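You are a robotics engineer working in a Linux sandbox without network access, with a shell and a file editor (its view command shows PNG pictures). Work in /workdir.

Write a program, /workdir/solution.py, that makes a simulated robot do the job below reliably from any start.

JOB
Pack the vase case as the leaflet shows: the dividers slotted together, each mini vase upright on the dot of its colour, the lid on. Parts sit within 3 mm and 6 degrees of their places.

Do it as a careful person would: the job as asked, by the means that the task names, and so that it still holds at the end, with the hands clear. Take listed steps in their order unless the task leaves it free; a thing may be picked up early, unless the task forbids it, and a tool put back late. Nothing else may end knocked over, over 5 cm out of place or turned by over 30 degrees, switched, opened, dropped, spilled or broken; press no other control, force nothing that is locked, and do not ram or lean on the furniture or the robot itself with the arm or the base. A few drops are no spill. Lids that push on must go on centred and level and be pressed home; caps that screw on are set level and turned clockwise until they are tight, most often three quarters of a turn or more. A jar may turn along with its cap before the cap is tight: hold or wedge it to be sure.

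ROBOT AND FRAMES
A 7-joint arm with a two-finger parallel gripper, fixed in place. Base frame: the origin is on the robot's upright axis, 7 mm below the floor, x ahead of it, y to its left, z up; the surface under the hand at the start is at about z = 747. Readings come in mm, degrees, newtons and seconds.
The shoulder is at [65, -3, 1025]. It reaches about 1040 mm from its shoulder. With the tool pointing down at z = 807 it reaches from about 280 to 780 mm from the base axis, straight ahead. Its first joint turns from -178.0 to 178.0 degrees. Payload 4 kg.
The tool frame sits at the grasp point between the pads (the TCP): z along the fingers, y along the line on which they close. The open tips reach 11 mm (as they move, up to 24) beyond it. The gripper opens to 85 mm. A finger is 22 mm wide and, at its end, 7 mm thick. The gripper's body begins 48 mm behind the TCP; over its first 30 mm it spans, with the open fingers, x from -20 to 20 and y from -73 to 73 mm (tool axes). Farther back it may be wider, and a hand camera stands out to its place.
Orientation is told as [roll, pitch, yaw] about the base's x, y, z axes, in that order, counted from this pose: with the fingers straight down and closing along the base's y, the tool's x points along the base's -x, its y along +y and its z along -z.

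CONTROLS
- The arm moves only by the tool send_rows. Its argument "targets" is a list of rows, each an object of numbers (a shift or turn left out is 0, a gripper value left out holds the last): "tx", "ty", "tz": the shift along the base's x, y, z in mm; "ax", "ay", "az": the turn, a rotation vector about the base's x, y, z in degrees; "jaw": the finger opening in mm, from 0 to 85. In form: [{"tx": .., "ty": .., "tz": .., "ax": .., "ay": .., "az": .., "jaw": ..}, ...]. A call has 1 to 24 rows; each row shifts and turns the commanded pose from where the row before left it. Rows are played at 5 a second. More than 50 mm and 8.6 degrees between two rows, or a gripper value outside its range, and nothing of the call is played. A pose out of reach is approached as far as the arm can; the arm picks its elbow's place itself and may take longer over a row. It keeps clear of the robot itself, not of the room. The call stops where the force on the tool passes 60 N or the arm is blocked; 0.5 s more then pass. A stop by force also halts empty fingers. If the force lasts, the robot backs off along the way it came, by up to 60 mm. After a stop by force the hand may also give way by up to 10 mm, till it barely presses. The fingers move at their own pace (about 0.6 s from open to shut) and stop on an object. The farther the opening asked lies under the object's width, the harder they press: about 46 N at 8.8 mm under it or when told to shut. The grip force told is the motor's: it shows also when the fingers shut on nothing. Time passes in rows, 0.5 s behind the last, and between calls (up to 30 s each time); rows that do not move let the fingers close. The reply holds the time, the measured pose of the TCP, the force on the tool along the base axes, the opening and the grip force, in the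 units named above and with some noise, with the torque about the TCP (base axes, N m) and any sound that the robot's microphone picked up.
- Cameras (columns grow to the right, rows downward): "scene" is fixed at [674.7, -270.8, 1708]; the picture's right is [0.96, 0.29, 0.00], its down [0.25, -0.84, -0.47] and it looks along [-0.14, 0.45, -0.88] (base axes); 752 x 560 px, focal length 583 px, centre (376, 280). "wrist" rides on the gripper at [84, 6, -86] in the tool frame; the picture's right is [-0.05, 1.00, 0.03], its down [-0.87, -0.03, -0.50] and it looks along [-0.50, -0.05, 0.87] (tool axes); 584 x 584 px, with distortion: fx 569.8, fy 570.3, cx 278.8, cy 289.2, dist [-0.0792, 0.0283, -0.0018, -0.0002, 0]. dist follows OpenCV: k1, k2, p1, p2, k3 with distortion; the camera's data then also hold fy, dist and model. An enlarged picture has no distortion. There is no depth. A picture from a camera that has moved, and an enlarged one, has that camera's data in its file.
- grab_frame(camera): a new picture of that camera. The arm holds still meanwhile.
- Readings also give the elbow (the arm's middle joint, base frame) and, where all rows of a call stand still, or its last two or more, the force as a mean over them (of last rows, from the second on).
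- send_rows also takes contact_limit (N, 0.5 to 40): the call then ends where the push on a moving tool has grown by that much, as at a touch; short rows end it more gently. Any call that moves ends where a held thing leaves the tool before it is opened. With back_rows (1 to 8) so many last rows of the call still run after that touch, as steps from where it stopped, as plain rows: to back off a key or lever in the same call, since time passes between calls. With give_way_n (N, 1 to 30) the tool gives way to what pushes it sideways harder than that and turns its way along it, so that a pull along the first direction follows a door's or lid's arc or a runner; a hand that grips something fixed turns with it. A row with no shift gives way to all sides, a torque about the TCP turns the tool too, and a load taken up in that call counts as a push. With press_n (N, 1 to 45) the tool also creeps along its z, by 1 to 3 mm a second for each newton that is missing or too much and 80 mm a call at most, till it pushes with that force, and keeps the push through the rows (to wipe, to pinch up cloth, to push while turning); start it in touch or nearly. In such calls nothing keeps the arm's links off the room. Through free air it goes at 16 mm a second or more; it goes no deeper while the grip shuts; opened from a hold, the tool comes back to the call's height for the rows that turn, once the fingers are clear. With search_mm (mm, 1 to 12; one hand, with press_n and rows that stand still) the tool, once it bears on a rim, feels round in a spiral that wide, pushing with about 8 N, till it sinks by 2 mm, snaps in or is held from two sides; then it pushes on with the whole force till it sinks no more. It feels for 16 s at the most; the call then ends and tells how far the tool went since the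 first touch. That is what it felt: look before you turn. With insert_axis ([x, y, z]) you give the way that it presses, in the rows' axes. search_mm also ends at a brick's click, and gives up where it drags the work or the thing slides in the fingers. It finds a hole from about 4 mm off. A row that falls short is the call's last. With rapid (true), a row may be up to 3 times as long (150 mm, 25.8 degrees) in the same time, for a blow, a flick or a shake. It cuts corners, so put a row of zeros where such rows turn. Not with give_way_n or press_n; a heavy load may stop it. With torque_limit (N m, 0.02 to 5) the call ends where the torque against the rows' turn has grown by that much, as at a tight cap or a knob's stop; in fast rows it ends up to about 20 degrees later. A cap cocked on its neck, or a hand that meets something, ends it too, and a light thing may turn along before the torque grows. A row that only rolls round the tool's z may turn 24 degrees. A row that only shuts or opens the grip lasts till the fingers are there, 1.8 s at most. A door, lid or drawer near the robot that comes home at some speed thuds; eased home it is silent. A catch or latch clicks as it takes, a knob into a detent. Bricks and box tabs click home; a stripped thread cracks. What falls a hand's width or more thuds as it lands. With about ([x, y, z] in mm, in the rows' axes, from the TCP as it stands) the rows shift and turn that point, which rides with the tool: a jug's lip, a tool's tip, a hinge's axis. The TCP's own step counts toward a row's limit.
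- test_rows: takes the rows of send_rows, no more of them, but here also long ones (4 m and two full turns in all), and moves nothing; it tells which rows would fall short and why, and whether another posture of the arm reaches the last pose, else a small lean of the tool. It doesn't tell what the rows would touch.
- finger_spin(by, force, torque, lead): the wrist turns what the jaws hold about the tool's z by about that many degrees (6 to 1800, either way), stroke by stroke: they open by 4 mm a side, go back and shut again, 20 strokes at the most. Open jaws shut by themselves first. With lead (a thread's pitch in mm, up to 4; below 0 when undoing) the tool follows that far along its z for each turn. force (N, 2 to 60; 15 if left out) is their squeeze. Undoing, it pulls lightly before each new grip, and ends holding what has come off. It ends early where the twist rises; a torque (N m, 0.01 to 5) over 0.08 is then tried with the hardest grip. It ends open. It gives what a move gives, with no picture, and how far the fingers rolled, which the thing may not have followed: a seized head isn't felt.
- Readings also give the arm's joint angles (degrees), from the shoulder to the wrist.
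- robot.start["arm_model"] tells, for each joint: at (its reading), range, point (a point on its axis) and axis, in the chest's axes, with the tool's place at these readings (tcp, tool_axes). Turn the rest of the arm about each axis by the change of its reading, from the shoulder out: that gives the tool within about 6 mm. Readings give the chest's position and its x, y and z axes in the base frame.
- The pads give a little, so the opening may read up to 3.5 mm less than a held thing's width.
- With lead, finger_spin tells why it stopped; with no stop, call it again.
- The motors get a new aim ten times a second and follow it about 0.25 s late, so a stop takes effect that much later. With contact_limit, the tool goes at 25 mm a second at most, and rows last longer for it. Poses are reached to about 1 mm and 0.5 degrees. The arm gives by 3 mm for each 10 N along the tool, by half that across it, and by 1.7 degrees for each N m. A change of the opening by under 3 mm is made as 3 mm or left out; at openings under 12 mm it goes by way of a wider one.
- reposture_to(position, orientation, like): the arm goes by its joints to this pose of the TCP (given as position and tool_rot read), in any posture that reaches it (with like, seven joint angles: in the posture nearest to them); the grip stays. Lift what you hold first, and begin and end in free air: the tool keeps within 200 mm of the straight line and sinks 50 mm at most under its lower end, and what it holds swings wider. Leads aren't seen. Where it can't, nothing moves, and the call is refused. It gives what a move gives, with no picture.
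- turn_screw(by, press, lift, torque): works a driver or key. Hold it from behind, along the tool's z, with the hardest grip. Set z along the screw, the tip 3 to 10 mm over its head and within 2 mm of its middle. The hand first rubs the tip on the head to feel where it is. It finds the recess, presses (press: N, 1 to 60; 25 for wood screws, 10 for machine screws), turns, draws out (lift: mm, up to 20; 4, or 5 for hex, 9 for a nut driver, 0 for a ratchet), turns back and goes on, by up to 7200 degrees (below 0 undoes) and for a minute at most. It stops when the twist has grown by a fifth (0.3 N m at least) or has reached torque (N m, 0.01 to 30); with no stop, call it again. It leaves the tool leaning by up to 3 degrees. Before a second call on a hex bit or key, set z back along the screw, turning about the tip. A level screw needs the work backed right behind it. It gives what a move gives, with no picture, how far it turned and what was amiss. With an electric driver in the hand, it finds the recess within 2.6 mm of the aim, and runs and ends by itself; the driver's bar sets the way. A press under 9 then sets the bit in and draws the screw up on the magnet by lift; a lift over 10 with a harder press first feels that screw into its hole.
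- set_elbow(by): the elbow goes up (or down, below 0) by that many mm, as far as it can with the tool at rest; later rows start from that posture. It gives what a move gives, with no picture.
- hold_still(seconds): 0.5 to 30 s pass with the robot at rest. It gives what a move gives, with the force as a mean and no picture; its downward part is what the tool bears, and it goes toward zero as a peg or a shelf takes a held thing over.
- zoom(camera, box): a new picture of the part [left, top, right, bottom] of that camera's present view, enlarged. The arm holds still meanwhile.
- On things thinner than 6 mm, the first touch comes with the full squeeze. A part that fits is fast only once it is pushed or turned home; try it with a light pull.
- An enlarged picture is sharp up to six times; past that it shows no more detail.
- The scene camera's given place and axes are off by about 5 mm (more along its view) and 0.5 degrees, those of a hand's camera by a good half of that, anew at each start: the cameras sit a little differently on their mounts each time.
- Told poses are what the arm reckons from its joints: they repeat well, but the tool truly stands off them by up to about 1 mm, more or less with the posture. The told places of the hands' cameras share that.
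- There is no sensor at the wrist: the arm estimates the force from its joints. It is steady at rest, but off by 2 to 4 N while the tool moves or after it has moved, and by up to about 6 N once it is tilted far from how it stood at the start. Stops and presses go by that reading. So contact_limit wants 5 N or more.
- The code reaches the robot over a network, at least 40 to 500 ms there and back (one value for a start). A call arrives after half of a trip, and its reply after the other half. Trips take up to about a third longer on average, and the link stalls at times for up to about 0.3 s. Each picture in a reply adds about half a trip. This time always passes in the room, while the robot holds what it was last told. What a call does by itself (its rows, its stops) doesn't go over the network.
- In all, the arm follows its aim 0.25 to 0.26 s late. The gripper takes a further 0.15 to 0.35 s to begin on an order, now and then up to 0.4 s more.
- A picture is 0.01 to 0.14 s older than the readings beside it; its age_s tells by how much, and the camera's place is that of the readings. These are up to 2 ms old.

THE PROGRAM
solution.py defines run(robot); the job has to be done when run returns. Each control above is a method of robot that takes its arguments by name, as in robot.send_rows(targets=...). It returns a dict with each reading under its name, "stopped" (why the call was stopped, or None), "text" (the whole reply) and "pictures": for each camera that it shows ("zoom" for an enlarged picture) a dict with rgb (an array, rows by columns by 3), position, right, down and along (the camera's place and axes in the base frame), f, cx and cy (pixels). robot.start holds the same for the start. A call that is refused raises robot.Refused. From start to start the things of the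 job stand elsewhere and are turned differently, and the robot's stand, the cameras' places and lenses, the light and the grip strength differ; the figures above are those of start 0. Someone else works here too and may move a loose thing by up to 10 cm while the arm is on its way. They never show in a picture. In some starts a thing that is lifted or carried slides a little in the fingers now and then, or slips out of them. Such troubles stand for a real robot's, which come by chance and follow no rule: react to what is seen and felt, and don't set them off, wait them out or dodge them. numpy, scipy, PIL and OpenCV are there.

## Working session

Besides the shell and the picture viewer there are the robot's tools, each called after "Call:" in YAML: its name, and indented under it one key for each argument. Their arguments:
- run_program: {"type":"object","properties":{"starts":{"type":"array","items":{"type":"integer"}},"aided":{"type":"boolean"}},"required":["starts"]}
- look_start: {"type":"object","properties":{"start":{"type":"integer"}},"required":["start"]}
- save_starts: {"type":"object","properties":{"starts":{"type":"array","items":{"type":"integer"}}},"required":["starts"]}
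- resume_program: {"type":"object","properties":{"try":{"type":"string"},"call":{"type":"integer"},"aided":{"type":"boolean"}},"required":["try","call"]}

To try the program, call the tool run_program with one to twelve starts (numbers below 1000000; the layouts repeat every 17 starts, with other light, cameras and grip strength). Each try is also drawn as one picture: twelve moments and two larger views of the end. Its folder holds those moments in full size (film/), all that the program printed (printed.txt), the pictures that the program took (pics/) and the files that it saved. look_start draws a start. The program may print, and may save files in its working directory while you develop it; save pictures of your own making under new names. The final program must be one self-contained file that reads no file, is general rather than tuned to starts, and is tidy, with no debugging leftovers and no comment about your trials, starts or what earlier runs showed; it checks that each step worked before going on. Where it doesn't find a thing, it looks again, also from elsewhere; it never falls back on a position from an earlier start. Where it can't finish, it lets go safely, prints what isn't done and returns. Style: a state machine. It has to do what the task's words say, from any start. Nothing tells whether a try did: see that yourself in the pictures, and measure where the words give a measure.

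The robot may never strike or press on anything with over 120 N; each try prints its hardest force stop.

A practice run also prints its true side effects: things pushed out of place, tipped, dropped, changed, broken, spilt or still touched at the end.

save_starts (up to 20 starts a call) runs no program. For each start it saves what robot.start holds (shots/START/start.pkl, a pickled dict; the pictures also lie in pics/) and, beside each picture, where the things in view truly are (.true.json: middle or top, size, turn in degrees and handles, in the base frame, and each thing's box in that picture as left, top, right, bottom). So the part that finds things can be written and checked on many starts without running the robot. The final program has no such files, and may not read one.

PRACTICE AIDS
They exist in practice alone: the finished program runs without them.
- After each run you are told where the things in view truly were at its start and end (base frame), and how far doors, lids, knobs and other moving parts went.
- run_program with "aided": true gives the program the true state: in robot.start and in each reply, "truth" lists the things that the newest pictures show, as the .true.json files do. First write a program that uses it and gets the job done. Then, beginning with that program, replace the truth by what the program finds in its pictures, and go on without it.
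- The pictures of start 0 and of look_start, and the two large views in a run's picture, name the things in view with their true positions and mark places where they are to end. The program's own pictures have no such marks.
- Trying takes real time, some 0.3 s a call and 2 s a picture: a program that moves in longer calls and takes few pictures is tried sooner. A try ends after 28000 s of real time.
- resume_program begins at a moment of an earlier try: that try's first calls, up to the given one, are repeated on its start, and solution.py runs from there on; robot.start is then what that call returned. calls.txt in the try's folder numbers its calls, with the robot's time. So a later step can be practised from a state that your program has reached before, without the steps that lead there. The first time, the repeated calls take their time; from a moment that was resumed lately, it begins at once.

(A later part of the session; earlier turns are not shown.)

```bash
cd /workdir && ls && wc -l src/*.py && cat src/a_geometry.py src/b_arm.py
```

```text
dev
pics
runs
shots
solution.py
src
start0
v
  150 src/a_geometry.py
  157 src/b_arm.py
  146 src/c_shapes.py
  227 src/d_vision.py
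  170 src/e_parts.py
  214 src/f_world.py
 1064 total
"""Packs the vase case: long divider, short dividers, six vases, lid.

Every part is found by fitting a model of its edges to pictures of the wrist
camera. A state machine (Packer) takes each part through find, grasp, carry,
seat, release and check. Units are mm, degrees and newtons; poses are 4 x 4
matrices in the base frame.
"""
import itertools
import math
from dataclasses import dataclass
from enum import Enum, auto

import cv2
import numpy as np
from scipy import ndimage
from scipy.optimize import least_squares, linear_sum_assignment
from scipy.spatial import ConvexHull
from scipy.spatial.transform import Rotation

VASE_ORDER = ("yellow", "orange", "red", "purple", "blue", "green")  # steps 4 and 5 of the leaflet
TABLE_HEIGHT = 747.0  # as the job gives it; good for the first looks only

# ---------------------------------------------------------------- geometry

X, Y, Z = np.eye(3)
DOWN = np.diag([-1.0, 1.0, -1.0, 1.0])  # the tool at roll = pitch = yaw = 0
inverse = np.linalg.inv
norm = np.linalg.norm


def shift(vector):
    pose = np.eye(4)
    pose[:3, 3] = vector
    return pose


def turn(vector):
    pose = np.eye(4)
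    pose[:3, :3] = cv2.Rodrigues(np.radians(vector))[0]
    return pose


def displacement(six):
    return shift(six[:3]) @ turn(six[3:6])


def place_of(pose):
    return pose[:3, 3]


def attitude_of(pose):
    return shift(-place_of(pose)) @ pose


def turn_of(pose):
    return Rotation.from_matrix(pose[:3, :3]).as_rotvec(degrees=True)


def apply(pose, points):
    return np.asarray(points) @ pose[:3, :3].T + pose[:3, 3]


def unit(vectors):
    return vectors / np.maximum(norm(vectors, axis=-1, keepdims=True), 1e-9)


def wrap(angle):
    return (angle + 180) % 360 - 180


def heading(vector):
    return math.degrees(math.atan2(vector[1], vector[0]))


def angle_between(a, b):
    return math.degrees(math.acos(min(1.0, max(-1.0, a @ b))))


def angle_about(axis, a, b):
    return math.degrees(math.atan2(np.cross(a, b) @ axis, a @ b))


def swing(a, b):
    """The shortest turn that takes the direction a to b."""
    return unit(np.cross(a, b)) * angle_between(a, b)


def lean_of(pose):
    return angle_between(pose[:3, 2], Z)


def gap(a, b):
    """How far two poses are apart, in mm and in degrees."""
    return norm(place_of(a) - place_of(b)), norm(turn_of(inverse(a) @ b))


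def box(xs, ys, zs):
    return np.array(list(itertools.product(xs, ys, zs)), float)


def rectangle(half_x, half_y):
    return np.array([(1, -1), (1, 1), (-1, 1), (-1, -1)]) * [half_x, half_y]


def at_height(outline, z):
    return np.column_stack([outline, np.full(len(outline), float(z))])


class Solid:
    """The convex hull of some corners."""

    def __init__(self, corners):
        self.corners = np.asarray(corners, float)
        self.hull = ConvexHull(self.corners)
        self.planes = np.unique(self.hull.equations.round(6), axis=0)
        self.middle = self.corners.mean(axis=0)
        self.radius = norm(self.corners - self.middle, axis=1).max()

    def distance(self, points):
        return (points @ self.planes[:, :3].T + self.planes[:, 3]).max(axis=1)

    def hides(self, eye, points, margin=0.0, depth=1.0):
        """Which sight lines, followed to `depth` times their length, cross the solid."""
        height = self.planes[:, :3] @ eye + self.planes[:, 3] - margin
        rate = (points - eye) @ self.planes[:, :3].T
        crossing = -height / np.where(rate == 0, 1e-12, rate)
        enters = np.where(rate < 0, crossing, 0).max(axis=1, initial=0)
        leaves = np.where(rate >= 0, crossing, depth).min(axis=1, initial=depth)
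        return enters < leaves

    def creases(self):
        """The edges, each as its two ends and the normals of its two faces."""
        normals = self.hull.equations[:, :3]
        for face, neighbours in enumerate(self.hull.neighbors):
            for corner, other in enumerate(neighbours):
                if other > face and normals[face] @ normals[other] < 0.9999:
                    a, b = self.corners[np.delete(self.hull.simplices[face], corner)]
                    yield a, b, normals[face], normals[other]

    def skin(self, spacing):
        """Points all over the surface."""
        points = [self.corners]
        for a, b, c in self.corners[self.hull.simplices]:
            n = math.ceil(norm([b - a, c - a, c - b], axis=1).max() / spacing)
            shares = np.array([(i, j) for i in range(n + 1) for j in range(n + 1 - i)]) / n
            points.append(a + shares @ [b - a, c - a])
        points = np.vstack(points)
        return points[np.unique(np.round(points / (0.7 * spacing)), axis=0, return_index=True)[1]]


# --------------------------------------------------------------------- arm

WIDE_OPEN = 85.0
ROW_KEYS = ("tx", "ty", "tz", "ax", "ay", "az")
MAX_ROWS = 24


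class Trouble(Exception):
    """A step did not work as planned."""


def fingertip(opening):
    """How far the fingertips reach beyond the TCP; they swing on 57.5 mm links."""
    return math.sqrt(57.5 ** 2 - (opening / 2 - 5.5) ** 2) - 33.0


def hand_solids(opening):
    """Fingers, palm, wrist and cameras in the tool frame."""
    inner, tip = opening / 2, fingertip(opening)
    knuckle = max(61.0, inner + 31)
    sections = [(11, [(inner, tip), (inner + 7.5, tip), (inner + 7.5, tip - 38), (inner, tip - 38)]),
                (13, [(inner + 5, tip - 18), (inner + 13, tip - 18), (inner + 31, tip - 46), (inner + 5, tip - 46)]),
                (20, [(inner + 2, tip - 39), (inner + 31, tip - 46), (knuckle, -58), (knuckle, -95), (8, -80)])]
    fingers = [[(x, side * y, z) for x in (-half, half) for y, z in section]
               for side in (-1, 1) for half, section in sections]
    body = [box((-38, 38), (-43, 43), (-150, -68)), box((-47, 47), (-47, 47), (-330, -150)),
            box((38, 110), (-24, 24), (-135, -72)), box((38, 95), (-50, 50), (-215, -155)),
            box((-72, -38), (-25, 25), (-165, -100))]
    return [Solid(corners) for corners in fingers + body]


class Arm:
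    """Moves the tool by poses and keeps track of the pose it was last told."""

    def __init__(self, robot):
        self.robot = robot
        self.read(robot.start)
        self.aim = self.pose.copy()
        self.jaw = WIDE_OPEN
        model = robot.start["arm_model"]
        joints = np.array(model["point"])
        self.shoulder = np.array([*joints[0, :2], joints[1, 2]]) + robot.start["chest position"]
        self.upper_arm = norm(joints[3] - joints[1])
        self.forearm = norm(joints[5] - joints[3])
        self.hand = norm(model["tcp"] - joints[5])

    def read(self, reply):
        self.pose = shift(reply["position"])
        self.pose[:3, :3] = Rotation.from_euler("xyz", reply["tool_rot"], degrees=True).as_matrix() @ DOWN[:3, :3]
        self.joints = np.array(reply["joint angles"])
        self.force = np.array(reply["contact_force"])
        self.opening = reply["gripper_width"]
        self.squeeze = reply["finger_force"]

    def to_wrist(self, pose):
        return place_of(pose) - self.hand * pose[:3, 2] - self.shoulder

    def posture(self, pose):
        """The joint angles for a pose, with the elbow straight up."""
        wrist = self.to_wrist(pose)
        a, b = self.upper_arm, self.forearm
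        bend = math.acos(np.clip((wrist @ wrist - a * a - b * b) / (2 * a * b), -1, 1))
        rise = math.asin(unit(wrist)[2]) + math.atan2(b * math.sin(bend), a + b * math.cos(bend))
        outward = unit(wrist * [1, 1, 0])
        forearm = outward * math.cos(rise - bend) + Z * math.sin(rise - bend)
        hinge = unit(np.cross(forearm, pose[:3, 2]))
        return np.array([heading(wrist), 90 - math.degrees(rise), 0.0, math.degrees(bend),
                         -angle_about(forearm, np.cross(Z, outward), hinge), angle_between(forearm, pose[:3, 2]),
                         -angle_about(pose[:3, 2], hinge, -pose[:3, 1])])

    def reaches(self, pose):
        _, _, _, elbow, roll, wrist, twist = self.posture(pose)
        return 16 < elbow < 139 and abs(roll) < 115 and 14 < wrist < 110 and abs(twist) < 155

    def raise_elbow(self):
        """Takes up the elbow-up posture that all planning assumes; the tool must be in free air."""
        like = np.clip(self.posture(self.aim), -165, 165)
        orientation = Rotation.from_matrix((self.aim @ DOWN)[:3, :3]).as_euler("xyz", degrees=True)
        try:
            self.read(self.robot.reposture_to(position=place_of(self.aim).tolist(),
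                                              orientation=orientation.tolist(), like=like.tolist()))
        except self.robot.Refused:
            self.read(self.robot.set_elbow(by=200))

    def twist_and_lean(self, pose):
        """An attitude as the turn of the last joint, roughly, and the lean from straight down."""
        lean = swing(-Z, pose[:3, 2])
        yaw = heading((turn(-lean) @ pose)[:3, 0])
        twist = self.posture(pose)[6]
        return np.array([twist + wrap(yaw - heading(place_of(pose) - self.shoulder) - twist), *lean])

    def line(self, start, end, stride):
        """Poses along a straight line, turning the way round that the last joint allows."""
        first, last = self.twist_and_lean(start), self.twist_and_lean(end)
        if abs(first[0]) > 150 and abs(first[0] - self.joints[6]) > 250:
            first[0] -= math.copysign(360, first[0])
        if abs(wrap(last[0] - first[0])) < 20:
            last[0] = first[0] + wrap(last[0] - first[0])

        def between(share):
            place = place_of(start) + share * (place_of(end) - place_of(start))
            twist, *lean = first + share * (last - first)
            return shift(place) @ turn(lean) @ turn(Z * (twist + heading(place - self.shoulder) + 180)) @ DOWN

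        count = max(1, math.ceil(gap(start, end)[0] / stride))
        while True:
            poses = [between((i + 1) / count) for i in range(count)]
            sharpest = max(gap(a, b)[1] for a, b in zip([start] + poses, poses))
            if sharpest < 8.3:
                return poses
            count = math.ceil(count * sharpest / 8.0)

    def play(self, poses, **options):
        """Sends one row for each pose. Returns why the arm stopped early, or None."""
        for first in range(0, len(poses), MAX_ROWS):
            way = [self.aim] + poses[first:first + MAX_ROWS]
            steps = [np.r_[place_of(b) - place_of(a), turn_of(b @ inverse(a))] for a, b in zip(way, way[1:])]
            rows = [dict(zip(ROW_KEYS, step.tolist()), jaw=float(self.jaw)) for step in steps]
            reply = self.robot.send_rows(targets=rows, **options)
            self.read(reply)
            self.aim = way[-1]
            if reply["stopped"] or "out of reach" in reply["text"]:
                self.aim = self.stopping_point(way)
                return reply["stopped"] or "out of reach"
        return None

    def stopping_point(self, way):
        """After a stop, the commanded pose lies on the way, as far along as the tool got."""
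        options = []
        for a, b in zip(way, way[1:]):
            step = place_of(b) - place_of(a)
            share = np.clip((place_of(self.pose) - place_of(a)) @ step / max(step @ step, 1e-9), 0, 1)
            options.append(shift(share * step) @ a @ turn(share * turn_of(inverse(a) @ b)))
        nearest = min(options, key=lambda pose: sum(gap(pose, self.pose)))
        return nearest if max(gap(nearest, self.pose)) < 1.5 else self.pose.copy()

    def move(self, *goals, stride=45.0):
        """Goes through free air, by way of all the goals."""
        poses = [self.aim]
        for goal in goals:
            poses += self.line(poses[-1], goal, stride)
        reason = self.play(poses[1:])
        if reason:
            raise Trouble(f"the arm did not arrive: {reason}")
        error = inverse(self.aim) @ self.pose
        trust = 1.0 if max(gap(self.aim, self.pose)) > 2 else 0.2
        self.aim = self.aim @ displacement(trust * np.r_[place_of(error), turn_of(error)])

    def feel(self, goal, limit=6.0, stride=5.0):
        """Goes slowly toward the goal. Returns whether something stopped it."""
        return self.play(self.line(self.aim, goal, stride), contact_limit=limit) is not None

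    def set_jaw(self, opening):
        self.jaw = float(np.clip(opening, 0, WIDE_OPEN))
        self.play([self.aim])
```

```bash
cd /workdir && cat src/c_shapes.py src/d_vision.py
```

```text
# ------------------------------------------------------------------ shapes

# Nominal sizes of the kit; its true scale is measured on the case.
CELL = 50.0
FLOOR, LEDGE, RIB_TOP, RIM = 5.0, 23.6, 29.8, 32.6
LONG_HALF, SHORT_HALF, DIVIDER_HEIGHT = 74.15, 49.25, 28.7
VASE_HEIGHT = 53.8
LID_TOP, HANDLE_TOP = 45.5, 62.2
BOARD_THICKNESS = 9.0
CELLS = np.array([(i * CELL, j * CELL / 2, FLOOR) for i in (-1, 0, 1) for j in (-1, 1)])


def prism(outline, low, high):
    return Solid(np.vstack([at_height(outline, low), at_height(outline, high)]))


def sides(outline, z):
    """Ends and outward normal of each side of an anticlockwise outline."""
    corners = at_height(outline, z)
    return [(a, b, unit(np.cross(b - a, Z))) for a, b in zip(corners, np.roll(corners, -1, axis=0))]


def level_edges(outline, z, facing):
    return [(a, b, outward, facing) for a, b, outward in sides(outline, z)]


def prism_edges(outline, low, high):
    walls = sides(outline, low)
    posts = [(b, b + Z * (high - low), outward, following[2])
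             for (_, b, outward), following in zip(walls, walls[1:] + walls[:1])]
    return level_edges(outline, low, -Z) + level_edges(outline, high, Z) + posts


def border(a, b, face, outward):
    """The border of a patch of colour: an edge that is an outline from every side."""
    return a, b, face + 0.01 * outward, -face + 0.01 * outward


@dataclass
class Edges:
    """Edges with one paint on their inner side."""
    paint: str
    segments: list
    spacing: float = 2.5
    against_itself: bool = True  # whether they show in front of the thing's own body


class Shape:
    """A part's solids, and sample points on the edges by which it is seen."""

    def __init__(self, scale, solids, groups, folds, clear=()):
        self.scale = scale
        self.opaque = [Solid(solid.corners * scale) for solid in solids]
        self.solids = self.opaque + [Solid(solid.corners * scale) for solid in clear]
        self.corners = np.vstack([solid.corners for solid in self.solids])
        self.middle = (self.corners.min(axis=0) + self.corners.max(axis=0)) / 2
        self.radius = norm(self.corners - self.middle, axis=1).max()
        self.symmetries = [turn(Z * 360 * k / folds) for k in range(folds)]
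        self.groups = groups
        samples, owners = [], []
        for number, group in enumerate(groups):
            for a, b, first, second in group.segments:
                count = max(1, round(norm(b - a) / group.spacing))
                for i in range(count):
                    samples.append([(a + (b - a) * (i + 0.5) / count) * scale, unit(b - a), first, second])
                    owners.append(number)
        self.points, self.tangents, self.first, self.second = np.array(samples).transpose(1, 0, 2)
        self.outward = unit(self.first + self.second)
        self.owners = np.array(owners)
        self.lone = np.array([not groups[number].against_itself for number in owners])

    def outline(self, eye):
        """The numbers of the samples that show from a point in the shape's frame."""
        sight = eye - self.points
        shown = np.flatnonzero((self.first * sight).sum(axis=1) * (self.second * sight).sum(axis=1) < 0)
        for solid in self.opaque:
            beside = self.points[shown] + 0.4 * self.outward[shown]
            ends = np.where(self.lone[shown, None], 2 * beside - eye, beside)
            shown = shown[~solid.hides(eye, ends)]
        return shown

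    def centre(self, pose):
        return apply(pose, self.middle)

    def resting(self, attitude, point):
        """The pose in which the shape has this attitude and rests centred on the point."""
        pose = shift(point - self.centre(attitude)) @ attitude
        return shift(Z * (point[2] - apply(pose, self.corners)[:, 2].min())) @ pose

    def twin_near(self, pose, other):
        """Of the poses that look alike, the one nearest to another."""
        return min((pose @ symmetry for symmetry in self.symmetries), key=lambda twin: gap(twin, other)[1])


def case_shape(scale):
    body, rim, inside = rectangle(85.3, 60.3), rectangle(79.9, 54.9), rectangle(75.1, 50.1)
    solids = [prism(body, 0, FLOOR)]
    for (x, y), top in ((body[1], LEDGE), (rim[1], RIM)):
        for side in (-1, 1):
            solids.append(Solid(box((side * 75.1, side * x), (-y, y), (0, top))))
            solids.append(Solid(box((-x, x), (side * 50.1, side * y), (0, top))))
    wood = prism_edges(body, 0.4, LEDGE - 0.4) + level_edges(rim, RIM, Z) + level_edges(inside[::-1], RIM, Z)
    angles = np.radians(np.arange(0, 360, 15))
    circle = 15.45 * np.column_stack([np.cos(angles), np.sin(angles)])
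    dots = [border(a, b, Z, outward) for cell in CELLS for a, b, outward in sides(circle + cell[:2], FLOOR + 0.4)]
    return Shape(scale, solids, [Edges("dot", dots, 4.0), Edges("wood", wood, 4.0)], folds=2)


def divider_shape(scale, half, slots, slots_up):
    top, middle = DIVIDER_HEIGHT, DIVIDER_HEIGHT / 2
    outline = [(half - 2, 0), (half, 2), (half, top - 2), (half - 2, top)]
    for x in sorted(slots, reverse=True):
        outline += [(x + 3.3, top), (x + 1.25, top - 3.3), (x + 1.25, middle),
                    (x - 1.25, middle), (x - 1.25, top - 3.3), (x - 3.3, top)]
    outline = np.array(outline + [(2 - half, top), (-half, top - 2), (-half, 2), (2 - half, 0)])
    cuts = [2 - half] + [x + side * 3.3 for x in sorted(slots) for side in (-1, 1)] + [half - 2]
    pieces = [box((2 - half, half - 2), (0, middle), (-1, 1))]
    pieces += [box(cuts[i:i + 2], (0, top), (-1, 1)) for i in range(0, len(cuts), 2)]
    pieces += [box((side * half, side * (half - 3)), (2, top - 2), (-1, 1)) for side in (-1, 1)]
    stand = turn(X * 90) if slots_up else shift(Z * top) @ turn(X * -90)
    edges = [(*apply(stand, [a, b]), *apply(attitude_of(stand), [first, second]))
             for a, b, first, second in prism_edges(outline, -1, 1)]
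    return Shape(scale, [Solid(apply(stand, piece)) for piece in pieces],
                 [Edges("white", edges, 2.0, against_itself=False)], folds=2)


def vase_shape(scale, colour):
    def fourfold(*points):
        return np.vstack([apply(turn(Z * 90 * k), points) for k in range(4)])

    body = Solid(fourfold((16.8, 16.8, 0), (21.5, 0, 12.5), (14.6, 14.6, 45)))
    collar = Solid(fourfold((22, 0, 35.7), (15.9, 14.5, 44.8), (15.9, -14.5, 44.8), (11.9, 11.9, VASE_HEIGHT)))
    mouth = [border(a, b, Z, outward) for a, b, outward in sides(rectangle(11.5, 11.5), VASE_HEIGHT + 0.1)]
    return Shape(scale, [body, collar], [Edges(colour, [*body.creases(), *collar.creases()], 2.0, against_itself=False),
                                         Edges("dark", mouth, 2.0)], folds=4)


def lid_shape(scale):
    outline = rectangle(83.15, 58.25)
    cover, handle = prism(outline, 0, LID_TOP), prism(rectangle(15.6, 8.8), LID_TOP + 0.3, HANDLE_TOP - 0.5)
    band = [border(a, b, outward, facing) for z, facing in ((0, -Z), (7, Z)) for a, b, outward in sides(outline, z)]
    groups = [Edges("handle", list(handle.creases()), 1.5), Edges("band", band, 5.0),
              Edges("haze", list(cover.creases()), 5.0)]
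    return Shape(scale, [handle], groups, folds=2, clear=[cover])


# ------------------------------------------------------------------ vision

HUES = {"red": (-22, 12), "orange": (17, 35), "yellow": (41, 66),
        "green": (85, 165), "blue": (195, 230), "purple": (250, 325), "handle": (12, 33)}

# How far a fit may stray from its guess: shifts (mm), then turns (degrees).
FLAT_ON_BOARD = np.array([50, 50, 0.5, 0.15, 0.15, 50.0])
ABOUT_LEVEL = np.array([50, 50, 4, 1, 1, 50.0])
ANY_WAY = np.array([50, 50, 4, 10, 10, 50.0])


class View:
    """A picture without distortion, and the place that it was taken from."""

    def __init__(self, picture, correction=np.eye(4)):
        self.told = shift(picture["position"])
        axes = np.column_stack([picture["right"], picture["down"], picture["along"]])
        self.told[:3, :3] = Rotation.from_matrix(axes).as_matrix()
        self.pose = self.told @ correction
        self.f = picture["f"]
        self.centre = np.array([picture["cx"], picture["cy"]]) - 0.5
        self.hand = []  # (solid, pose) of whatever rides in front of the lens
        rgb = picture["rgb"]
        self.size = np.array(rgb.shape[1::-1])
        if "dist" in picture:
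            lens = np.array([[self.f, 0, self.centre[0]], [0, picture["fy"], self.centre[1]], [0, 0, 1]])
            ideal = lens.copy()
            ideal[1, 1] = self.f
            maps = cv2.initUndistortRectifyMap(lens, np.asarray(picture["dist"], float), None, ideal,
                                               self.size.tolist(), cv2.CV_32FC1)
            rgb = cv2.remap(rgb, *maps, cv2.INTER_CUBIC, borderMode=cv2.BORDER_REPLICATE)
        self.rgb = cv2.GaussianBlur(rgb.astype(np.float32) / 255, (0, 0), 0.7)
        self.hsv = cv2.cvtColor(self.rgb, cv2.COLOR_RGB2HSV)
        self.paints = {}

    @property
    def eye(self):
        return place_of(self.pose)

    def project(self, points):
        """Pixels of points, and the pixels per mm there."""
        local = (points - self.eye) @ self.pose[:3, :3]
        density = self.f / np.maximum(local[..., 2:], 1.0)
        return local[..., :2] * density + self.centre, density[..., 0]

    def rays(self, pixels):
        flat = (pixels - self.centre) / self.f
        return flat @ self.pose[:3, :2].T + self.pose[:3, 2]

    def on_level(self, pixels, z):
        rays = self.rays(pixels)
        return self.eye + rays * (z - self.eye[2]) / np.minimum(rays[..., 2:], -1e-3)

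    def frames(self, pixels, margin=4):
        return ((pixels > margin) & (pixels < self.size - 1 - margin)).all(axis=-1)

    def shows(self, points, blockers=()):
        """Which points are in the picture and behind neither the hand nor a blocker."""
        shown = self.frames(self.project(points)[0])
        if not shown.any():
            return shown
        middle = points[shown].mean(axis=0)
        spread = norm(points[shown] - middle, axis=1).max()
        for solid, pose in [*self.hand, *blockers]:
            aside = norm(np.cross(apply(pose, solid.middle) - self.eye, unit(middle - self.eye)))
            if aside < solid.radius + spread:
                back = inverse(pose)
                shown[shown] = ~solid.hides(apply(back, self.eye), apply(back, points[shown]), margin=1.0, depth=0.99)
        return shown

    def white_lines(self):
        """The ends of the straight edges that have white on one side."""
        found = cv2.createLineSegmentDetector().detect((self.rgb.min(axis=2) * 255).astype(np.uint8))[0]
        if found is None:
            return []
        ends = found.reshape(-1, 2, 2)
        across = unit(ends[:, 1] - ends[:, 0])[:, ::-1] * [1, -1]
        beside = ends.mean(axis=1, keepdims=True) + across[:, None] * np.array([[-2], [-1], [1], [2]])
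        return ends[sample(self.paint("white"), beside).max(axis=1) > 0.85]

    def paint(self, name):
        """A picture of how much each pixel looks like the named material."""
        if name not in self.paints:
            self.paints[name] = self.mix_paint(name).astype(np.float32)
        return self.paints[name]

    def mix_paint(self, name):
        hue, saturation, value = self.hsv.transpose(2, 0, 1)
        if name in HUES:
            low, high = HUES[name]
            beyond = np.abs(wrap(hue - (low + high) / 2)) - (high - low) / 2
            return np.clip(1 - beyond / 6, 0, 1) * saturation * np.clip(value / 0.12, 0, 1)
        if name == "dot":
            return np.maximum(saturation, 1.6 * sum(self.paint(colour) for colour in ("green", "blue", "purple")))
        if name == "white":
            return (1 - saturation) * np.clip((value - 0.1) / 0.3, 0, 1) + 0.25 * value
        if name == "wood":
            return np.clip((self.rgb[..., 0] - self.rgb[..., 2]) / 0.04, 0, 1) * np.clip((0.7 - saturation) / 0.1, 0, 1)
        if name == "band":
            return cv2.cvtColor(self.rgb, cv2.COLOR_RGB2Lab)[..., 1] / 40
        if name == "haze":
            return 2.5 * self.rgb.min(axis=2)
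        return -0.3 * np.log(value + 0.05)


def sample(image, pixels):
    pixels = np.asarray(pixels, np.float32)
    return cv2.remap(image, pixels[..., 0], pixels[..., 1], cv2.INTER_LINEAR, borderMode=cv2.BORDER_REPLICATE)


class Match:
    """The edges in a view that lie within `span` mm of a shape's expected outline."""

    def __init__(self, view, shape, pose, span, blockers):
        self.eye = view.eye
        shown = shape.outline(apply(inverse(pose), view.eye))
        self.possible = len(shown)
        shown = shown[view.shows(apply(pose, shape.points[shown]), blockers)]
        self.points, self.owners = shape.points[shown], shape.owners[shown]
        self.weights, self.planes, self.grain = np.zeros(len(shown)), np.zeros((len(shown), 3)), np.ones(len(shown))
        if len(shown):
            self.search(view, shape, pose, span, shown)

    def search(self, view, shape, pose, span, shown):
        pixels, density = view.project(apply(pose, self.points))
        along = unit(view.project(apply(pose, self.points + 0.1 * shape.tangents[shown]))[0] - pixels)
        outward = view.project(apply(pose, self.points + 0.1 * shape.outward[shown]))[0] - pixels
        across = along[:, ::-1] * [1, -1]
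        across *= np.where((across * outward).sum(axis=1, keepdims=True) < 0, -1, 1)
        reach = np.clip(span * density, 2.5, 60)[:, None]
        steps = np.arange(-math.ceil(reach.max()) - 3, math.ceil(reach.max()) + 4)
        lines = pixels[:, None] + across[:, None] * steps[:, None]

        colours = np.sqrt(sum(sample(view.rgb, lines + k * along[:, None]) for k in (-1, 1)) / 2 + 0.01)
        change = norm(colours[:, 3:-1] - colours[:, 1:-3], axis=2)
        before, here, after = change[:, :-2], change[:, 1:-1], change[:, 2:]
        score = (here >= before) * (here > after) * np.clip((here - 0.012) / (here + 0.03), 0, 1)
        for number, group in enumerate(shape.groups):
            own = self.owners == number
            if own.any():
                paint = sample(view.paint(group.paint), lines[own])
                inner = np.maximum(paint[:, :-6], paint[:, 1:-5])
                outer = np.minimum(paint[:, 6:], paint[:, 5:-1])
                fall = inner * (1 - 0.6 * outer) if group.paint == "wood" else (inner - outer - 0.02) / 0.12
                score[own] *= np.clip(fall, 0, 1)
        steps = steps[3:-3]
        best = (score * np.clip(1 - 0.6 * (steps / reach) ** 2, 0, 1)).argmax(axis=1)
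        pick = np.arange(len(best)), best
        bend = np.maximum(2 * here[pick] - before[pick] - after[pick], 1e-6)
        offsets = steps[best] + np.clip((after[pick] - before[pick]) / (2 * bend), -0.5, 0.5)
        found = pixels + across * offsets[:, None]
        self.planes = unit(np.cross(view.rays(found), view.rays(found + along)))
        self.weights = score[pick]
        self.grain = 1 / density

    def misses(self, pose):
        """How far each model point is from the plane of sight through its edge."""
        return ((apply(pose, self.points) - self.eye) * self.planes).sum(axis=1)

    def hits(self, pose, slack=0.45):
        return (self.weights > 0.12) & (np.abs(self.misses(pose)) < slack + 0.8 * self.grain)


@dataclass
class Sighting:
    pose: np.ndarray
    support: float  # share of the expected edges that were found
    shown: float  # share of the outline that was in view
    merit: float  # found edges less missing ones
    match: Match


def fit(view, shape, guess, freedom, span, blockers=(), axes=np.eye(4)):
    """Moves the shape from the guess onto the view's edges. `freedom` counts along `axes`."""
    centre = shape.centre(guess)
    frame = shift(centre) @ attitude_of(axes)
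    local = inverse(frame) @ guess
    stiffness = np.diag(1 / freedom ** 2)
    offset, pose = np.zeros(6), guess
    spans = [span * 0.62 ** k for k in range(8) if span * 0.62 ** k > 1.5] + [1.2, 1.0]
    for span in spans:
        match = Match(view, shape, pose, span, blockers)
        for softness in (0.6, 0.4, 0.25):
            misses = match.misses(pose)
            weights = match.weights / (1 + (misses / np.maximum(softness * span, 0.6 * match.grain)) ** 2) ** 2
            planes = match.planes @ frame[:3, :3]
            levers = apply(turn(offset[3:]) @ local, match.points)
            slopes = np.hstack([planes, np.radians(np.cross(levers, planes))])
            step = np.linalg.solve((slopes.T * weights) @ slopes + stiffness,
                                   -(slopes.T * weights) @ misses - stiffness @ offset)
            offset = np.r_[offset[:3] + step[:3], turn_of(turn(step[3:]) @ turn(offset[3:]))]
            pose = frame @ displacement(offset) @ local
    hits = match.hits(pose)
    return Sighting(pose, hits.sum() / max(len(hits), 12), len(hits) / max(match.possible, 1),
                    hits.sum() - (~hits).sum(), match)


def recognise(view, shape, guesses, freedom, span, blockers=(), tries=4):
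    """Fits the most promising of many guesses; the best sighting comes first."""
    def promise(guess):
        match = Match(view, shape, guess, span, blockers)
        return (match.weights * (1 - 0.5 * np.abs(match.misses(guess)) / span) - 0.25).sum()

    if len(guesses) > tries:
        guesses = sorted(guesses, key=promise, reverse=True)[:tries]
    return sorted((fit(view, shape, guess, freedom, span, blockers) for guess in guesses), key=lambda s: -s.merit)


def spots(view, paint, z, radius, count):
    """Where, at height z, the view shows round patches of a paint; the clearest first."""
    step = 3.0
    corners = view.on_level(box((0, view.size[0]), (0, view.size[1]), (0,))[:, :2], z)
    low, high = (np.clip(extreme(corners, axis=0), view.eye - 500, view.eye + 500) for extreme in (np.min, np.max))
    grid = np.stack(np.meshgrid(np.arange(low[0], high[0] + step, step), np.arange(low[1], high[1] + step, step), z),
                    axis=-1)[:, :, 0]
    pixels = view.project(grid)[0]
    framed = view.frames(pixels).astype(np.float32)
    strength = sample(view.paint(paint), pixels) ** 2 * framed

    def mean(reach):
        return cv2.GaussianBlur(strength, (0, 0), reach / step) / (cv2.GaussianBlur(framed, (0, 0), reach / step) + 1e-3)

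    contrast = (mean(0.6 * radius) - 1.2 * mean(1.6 * radius)) * framed
    peaks = (contrast == ndimage.maximum_filter(contrast, round(2 * radius / step))) & (contrast > 0.012)
    return grid[peaks][np.argsort(-contrast[peaks])][:count]
```

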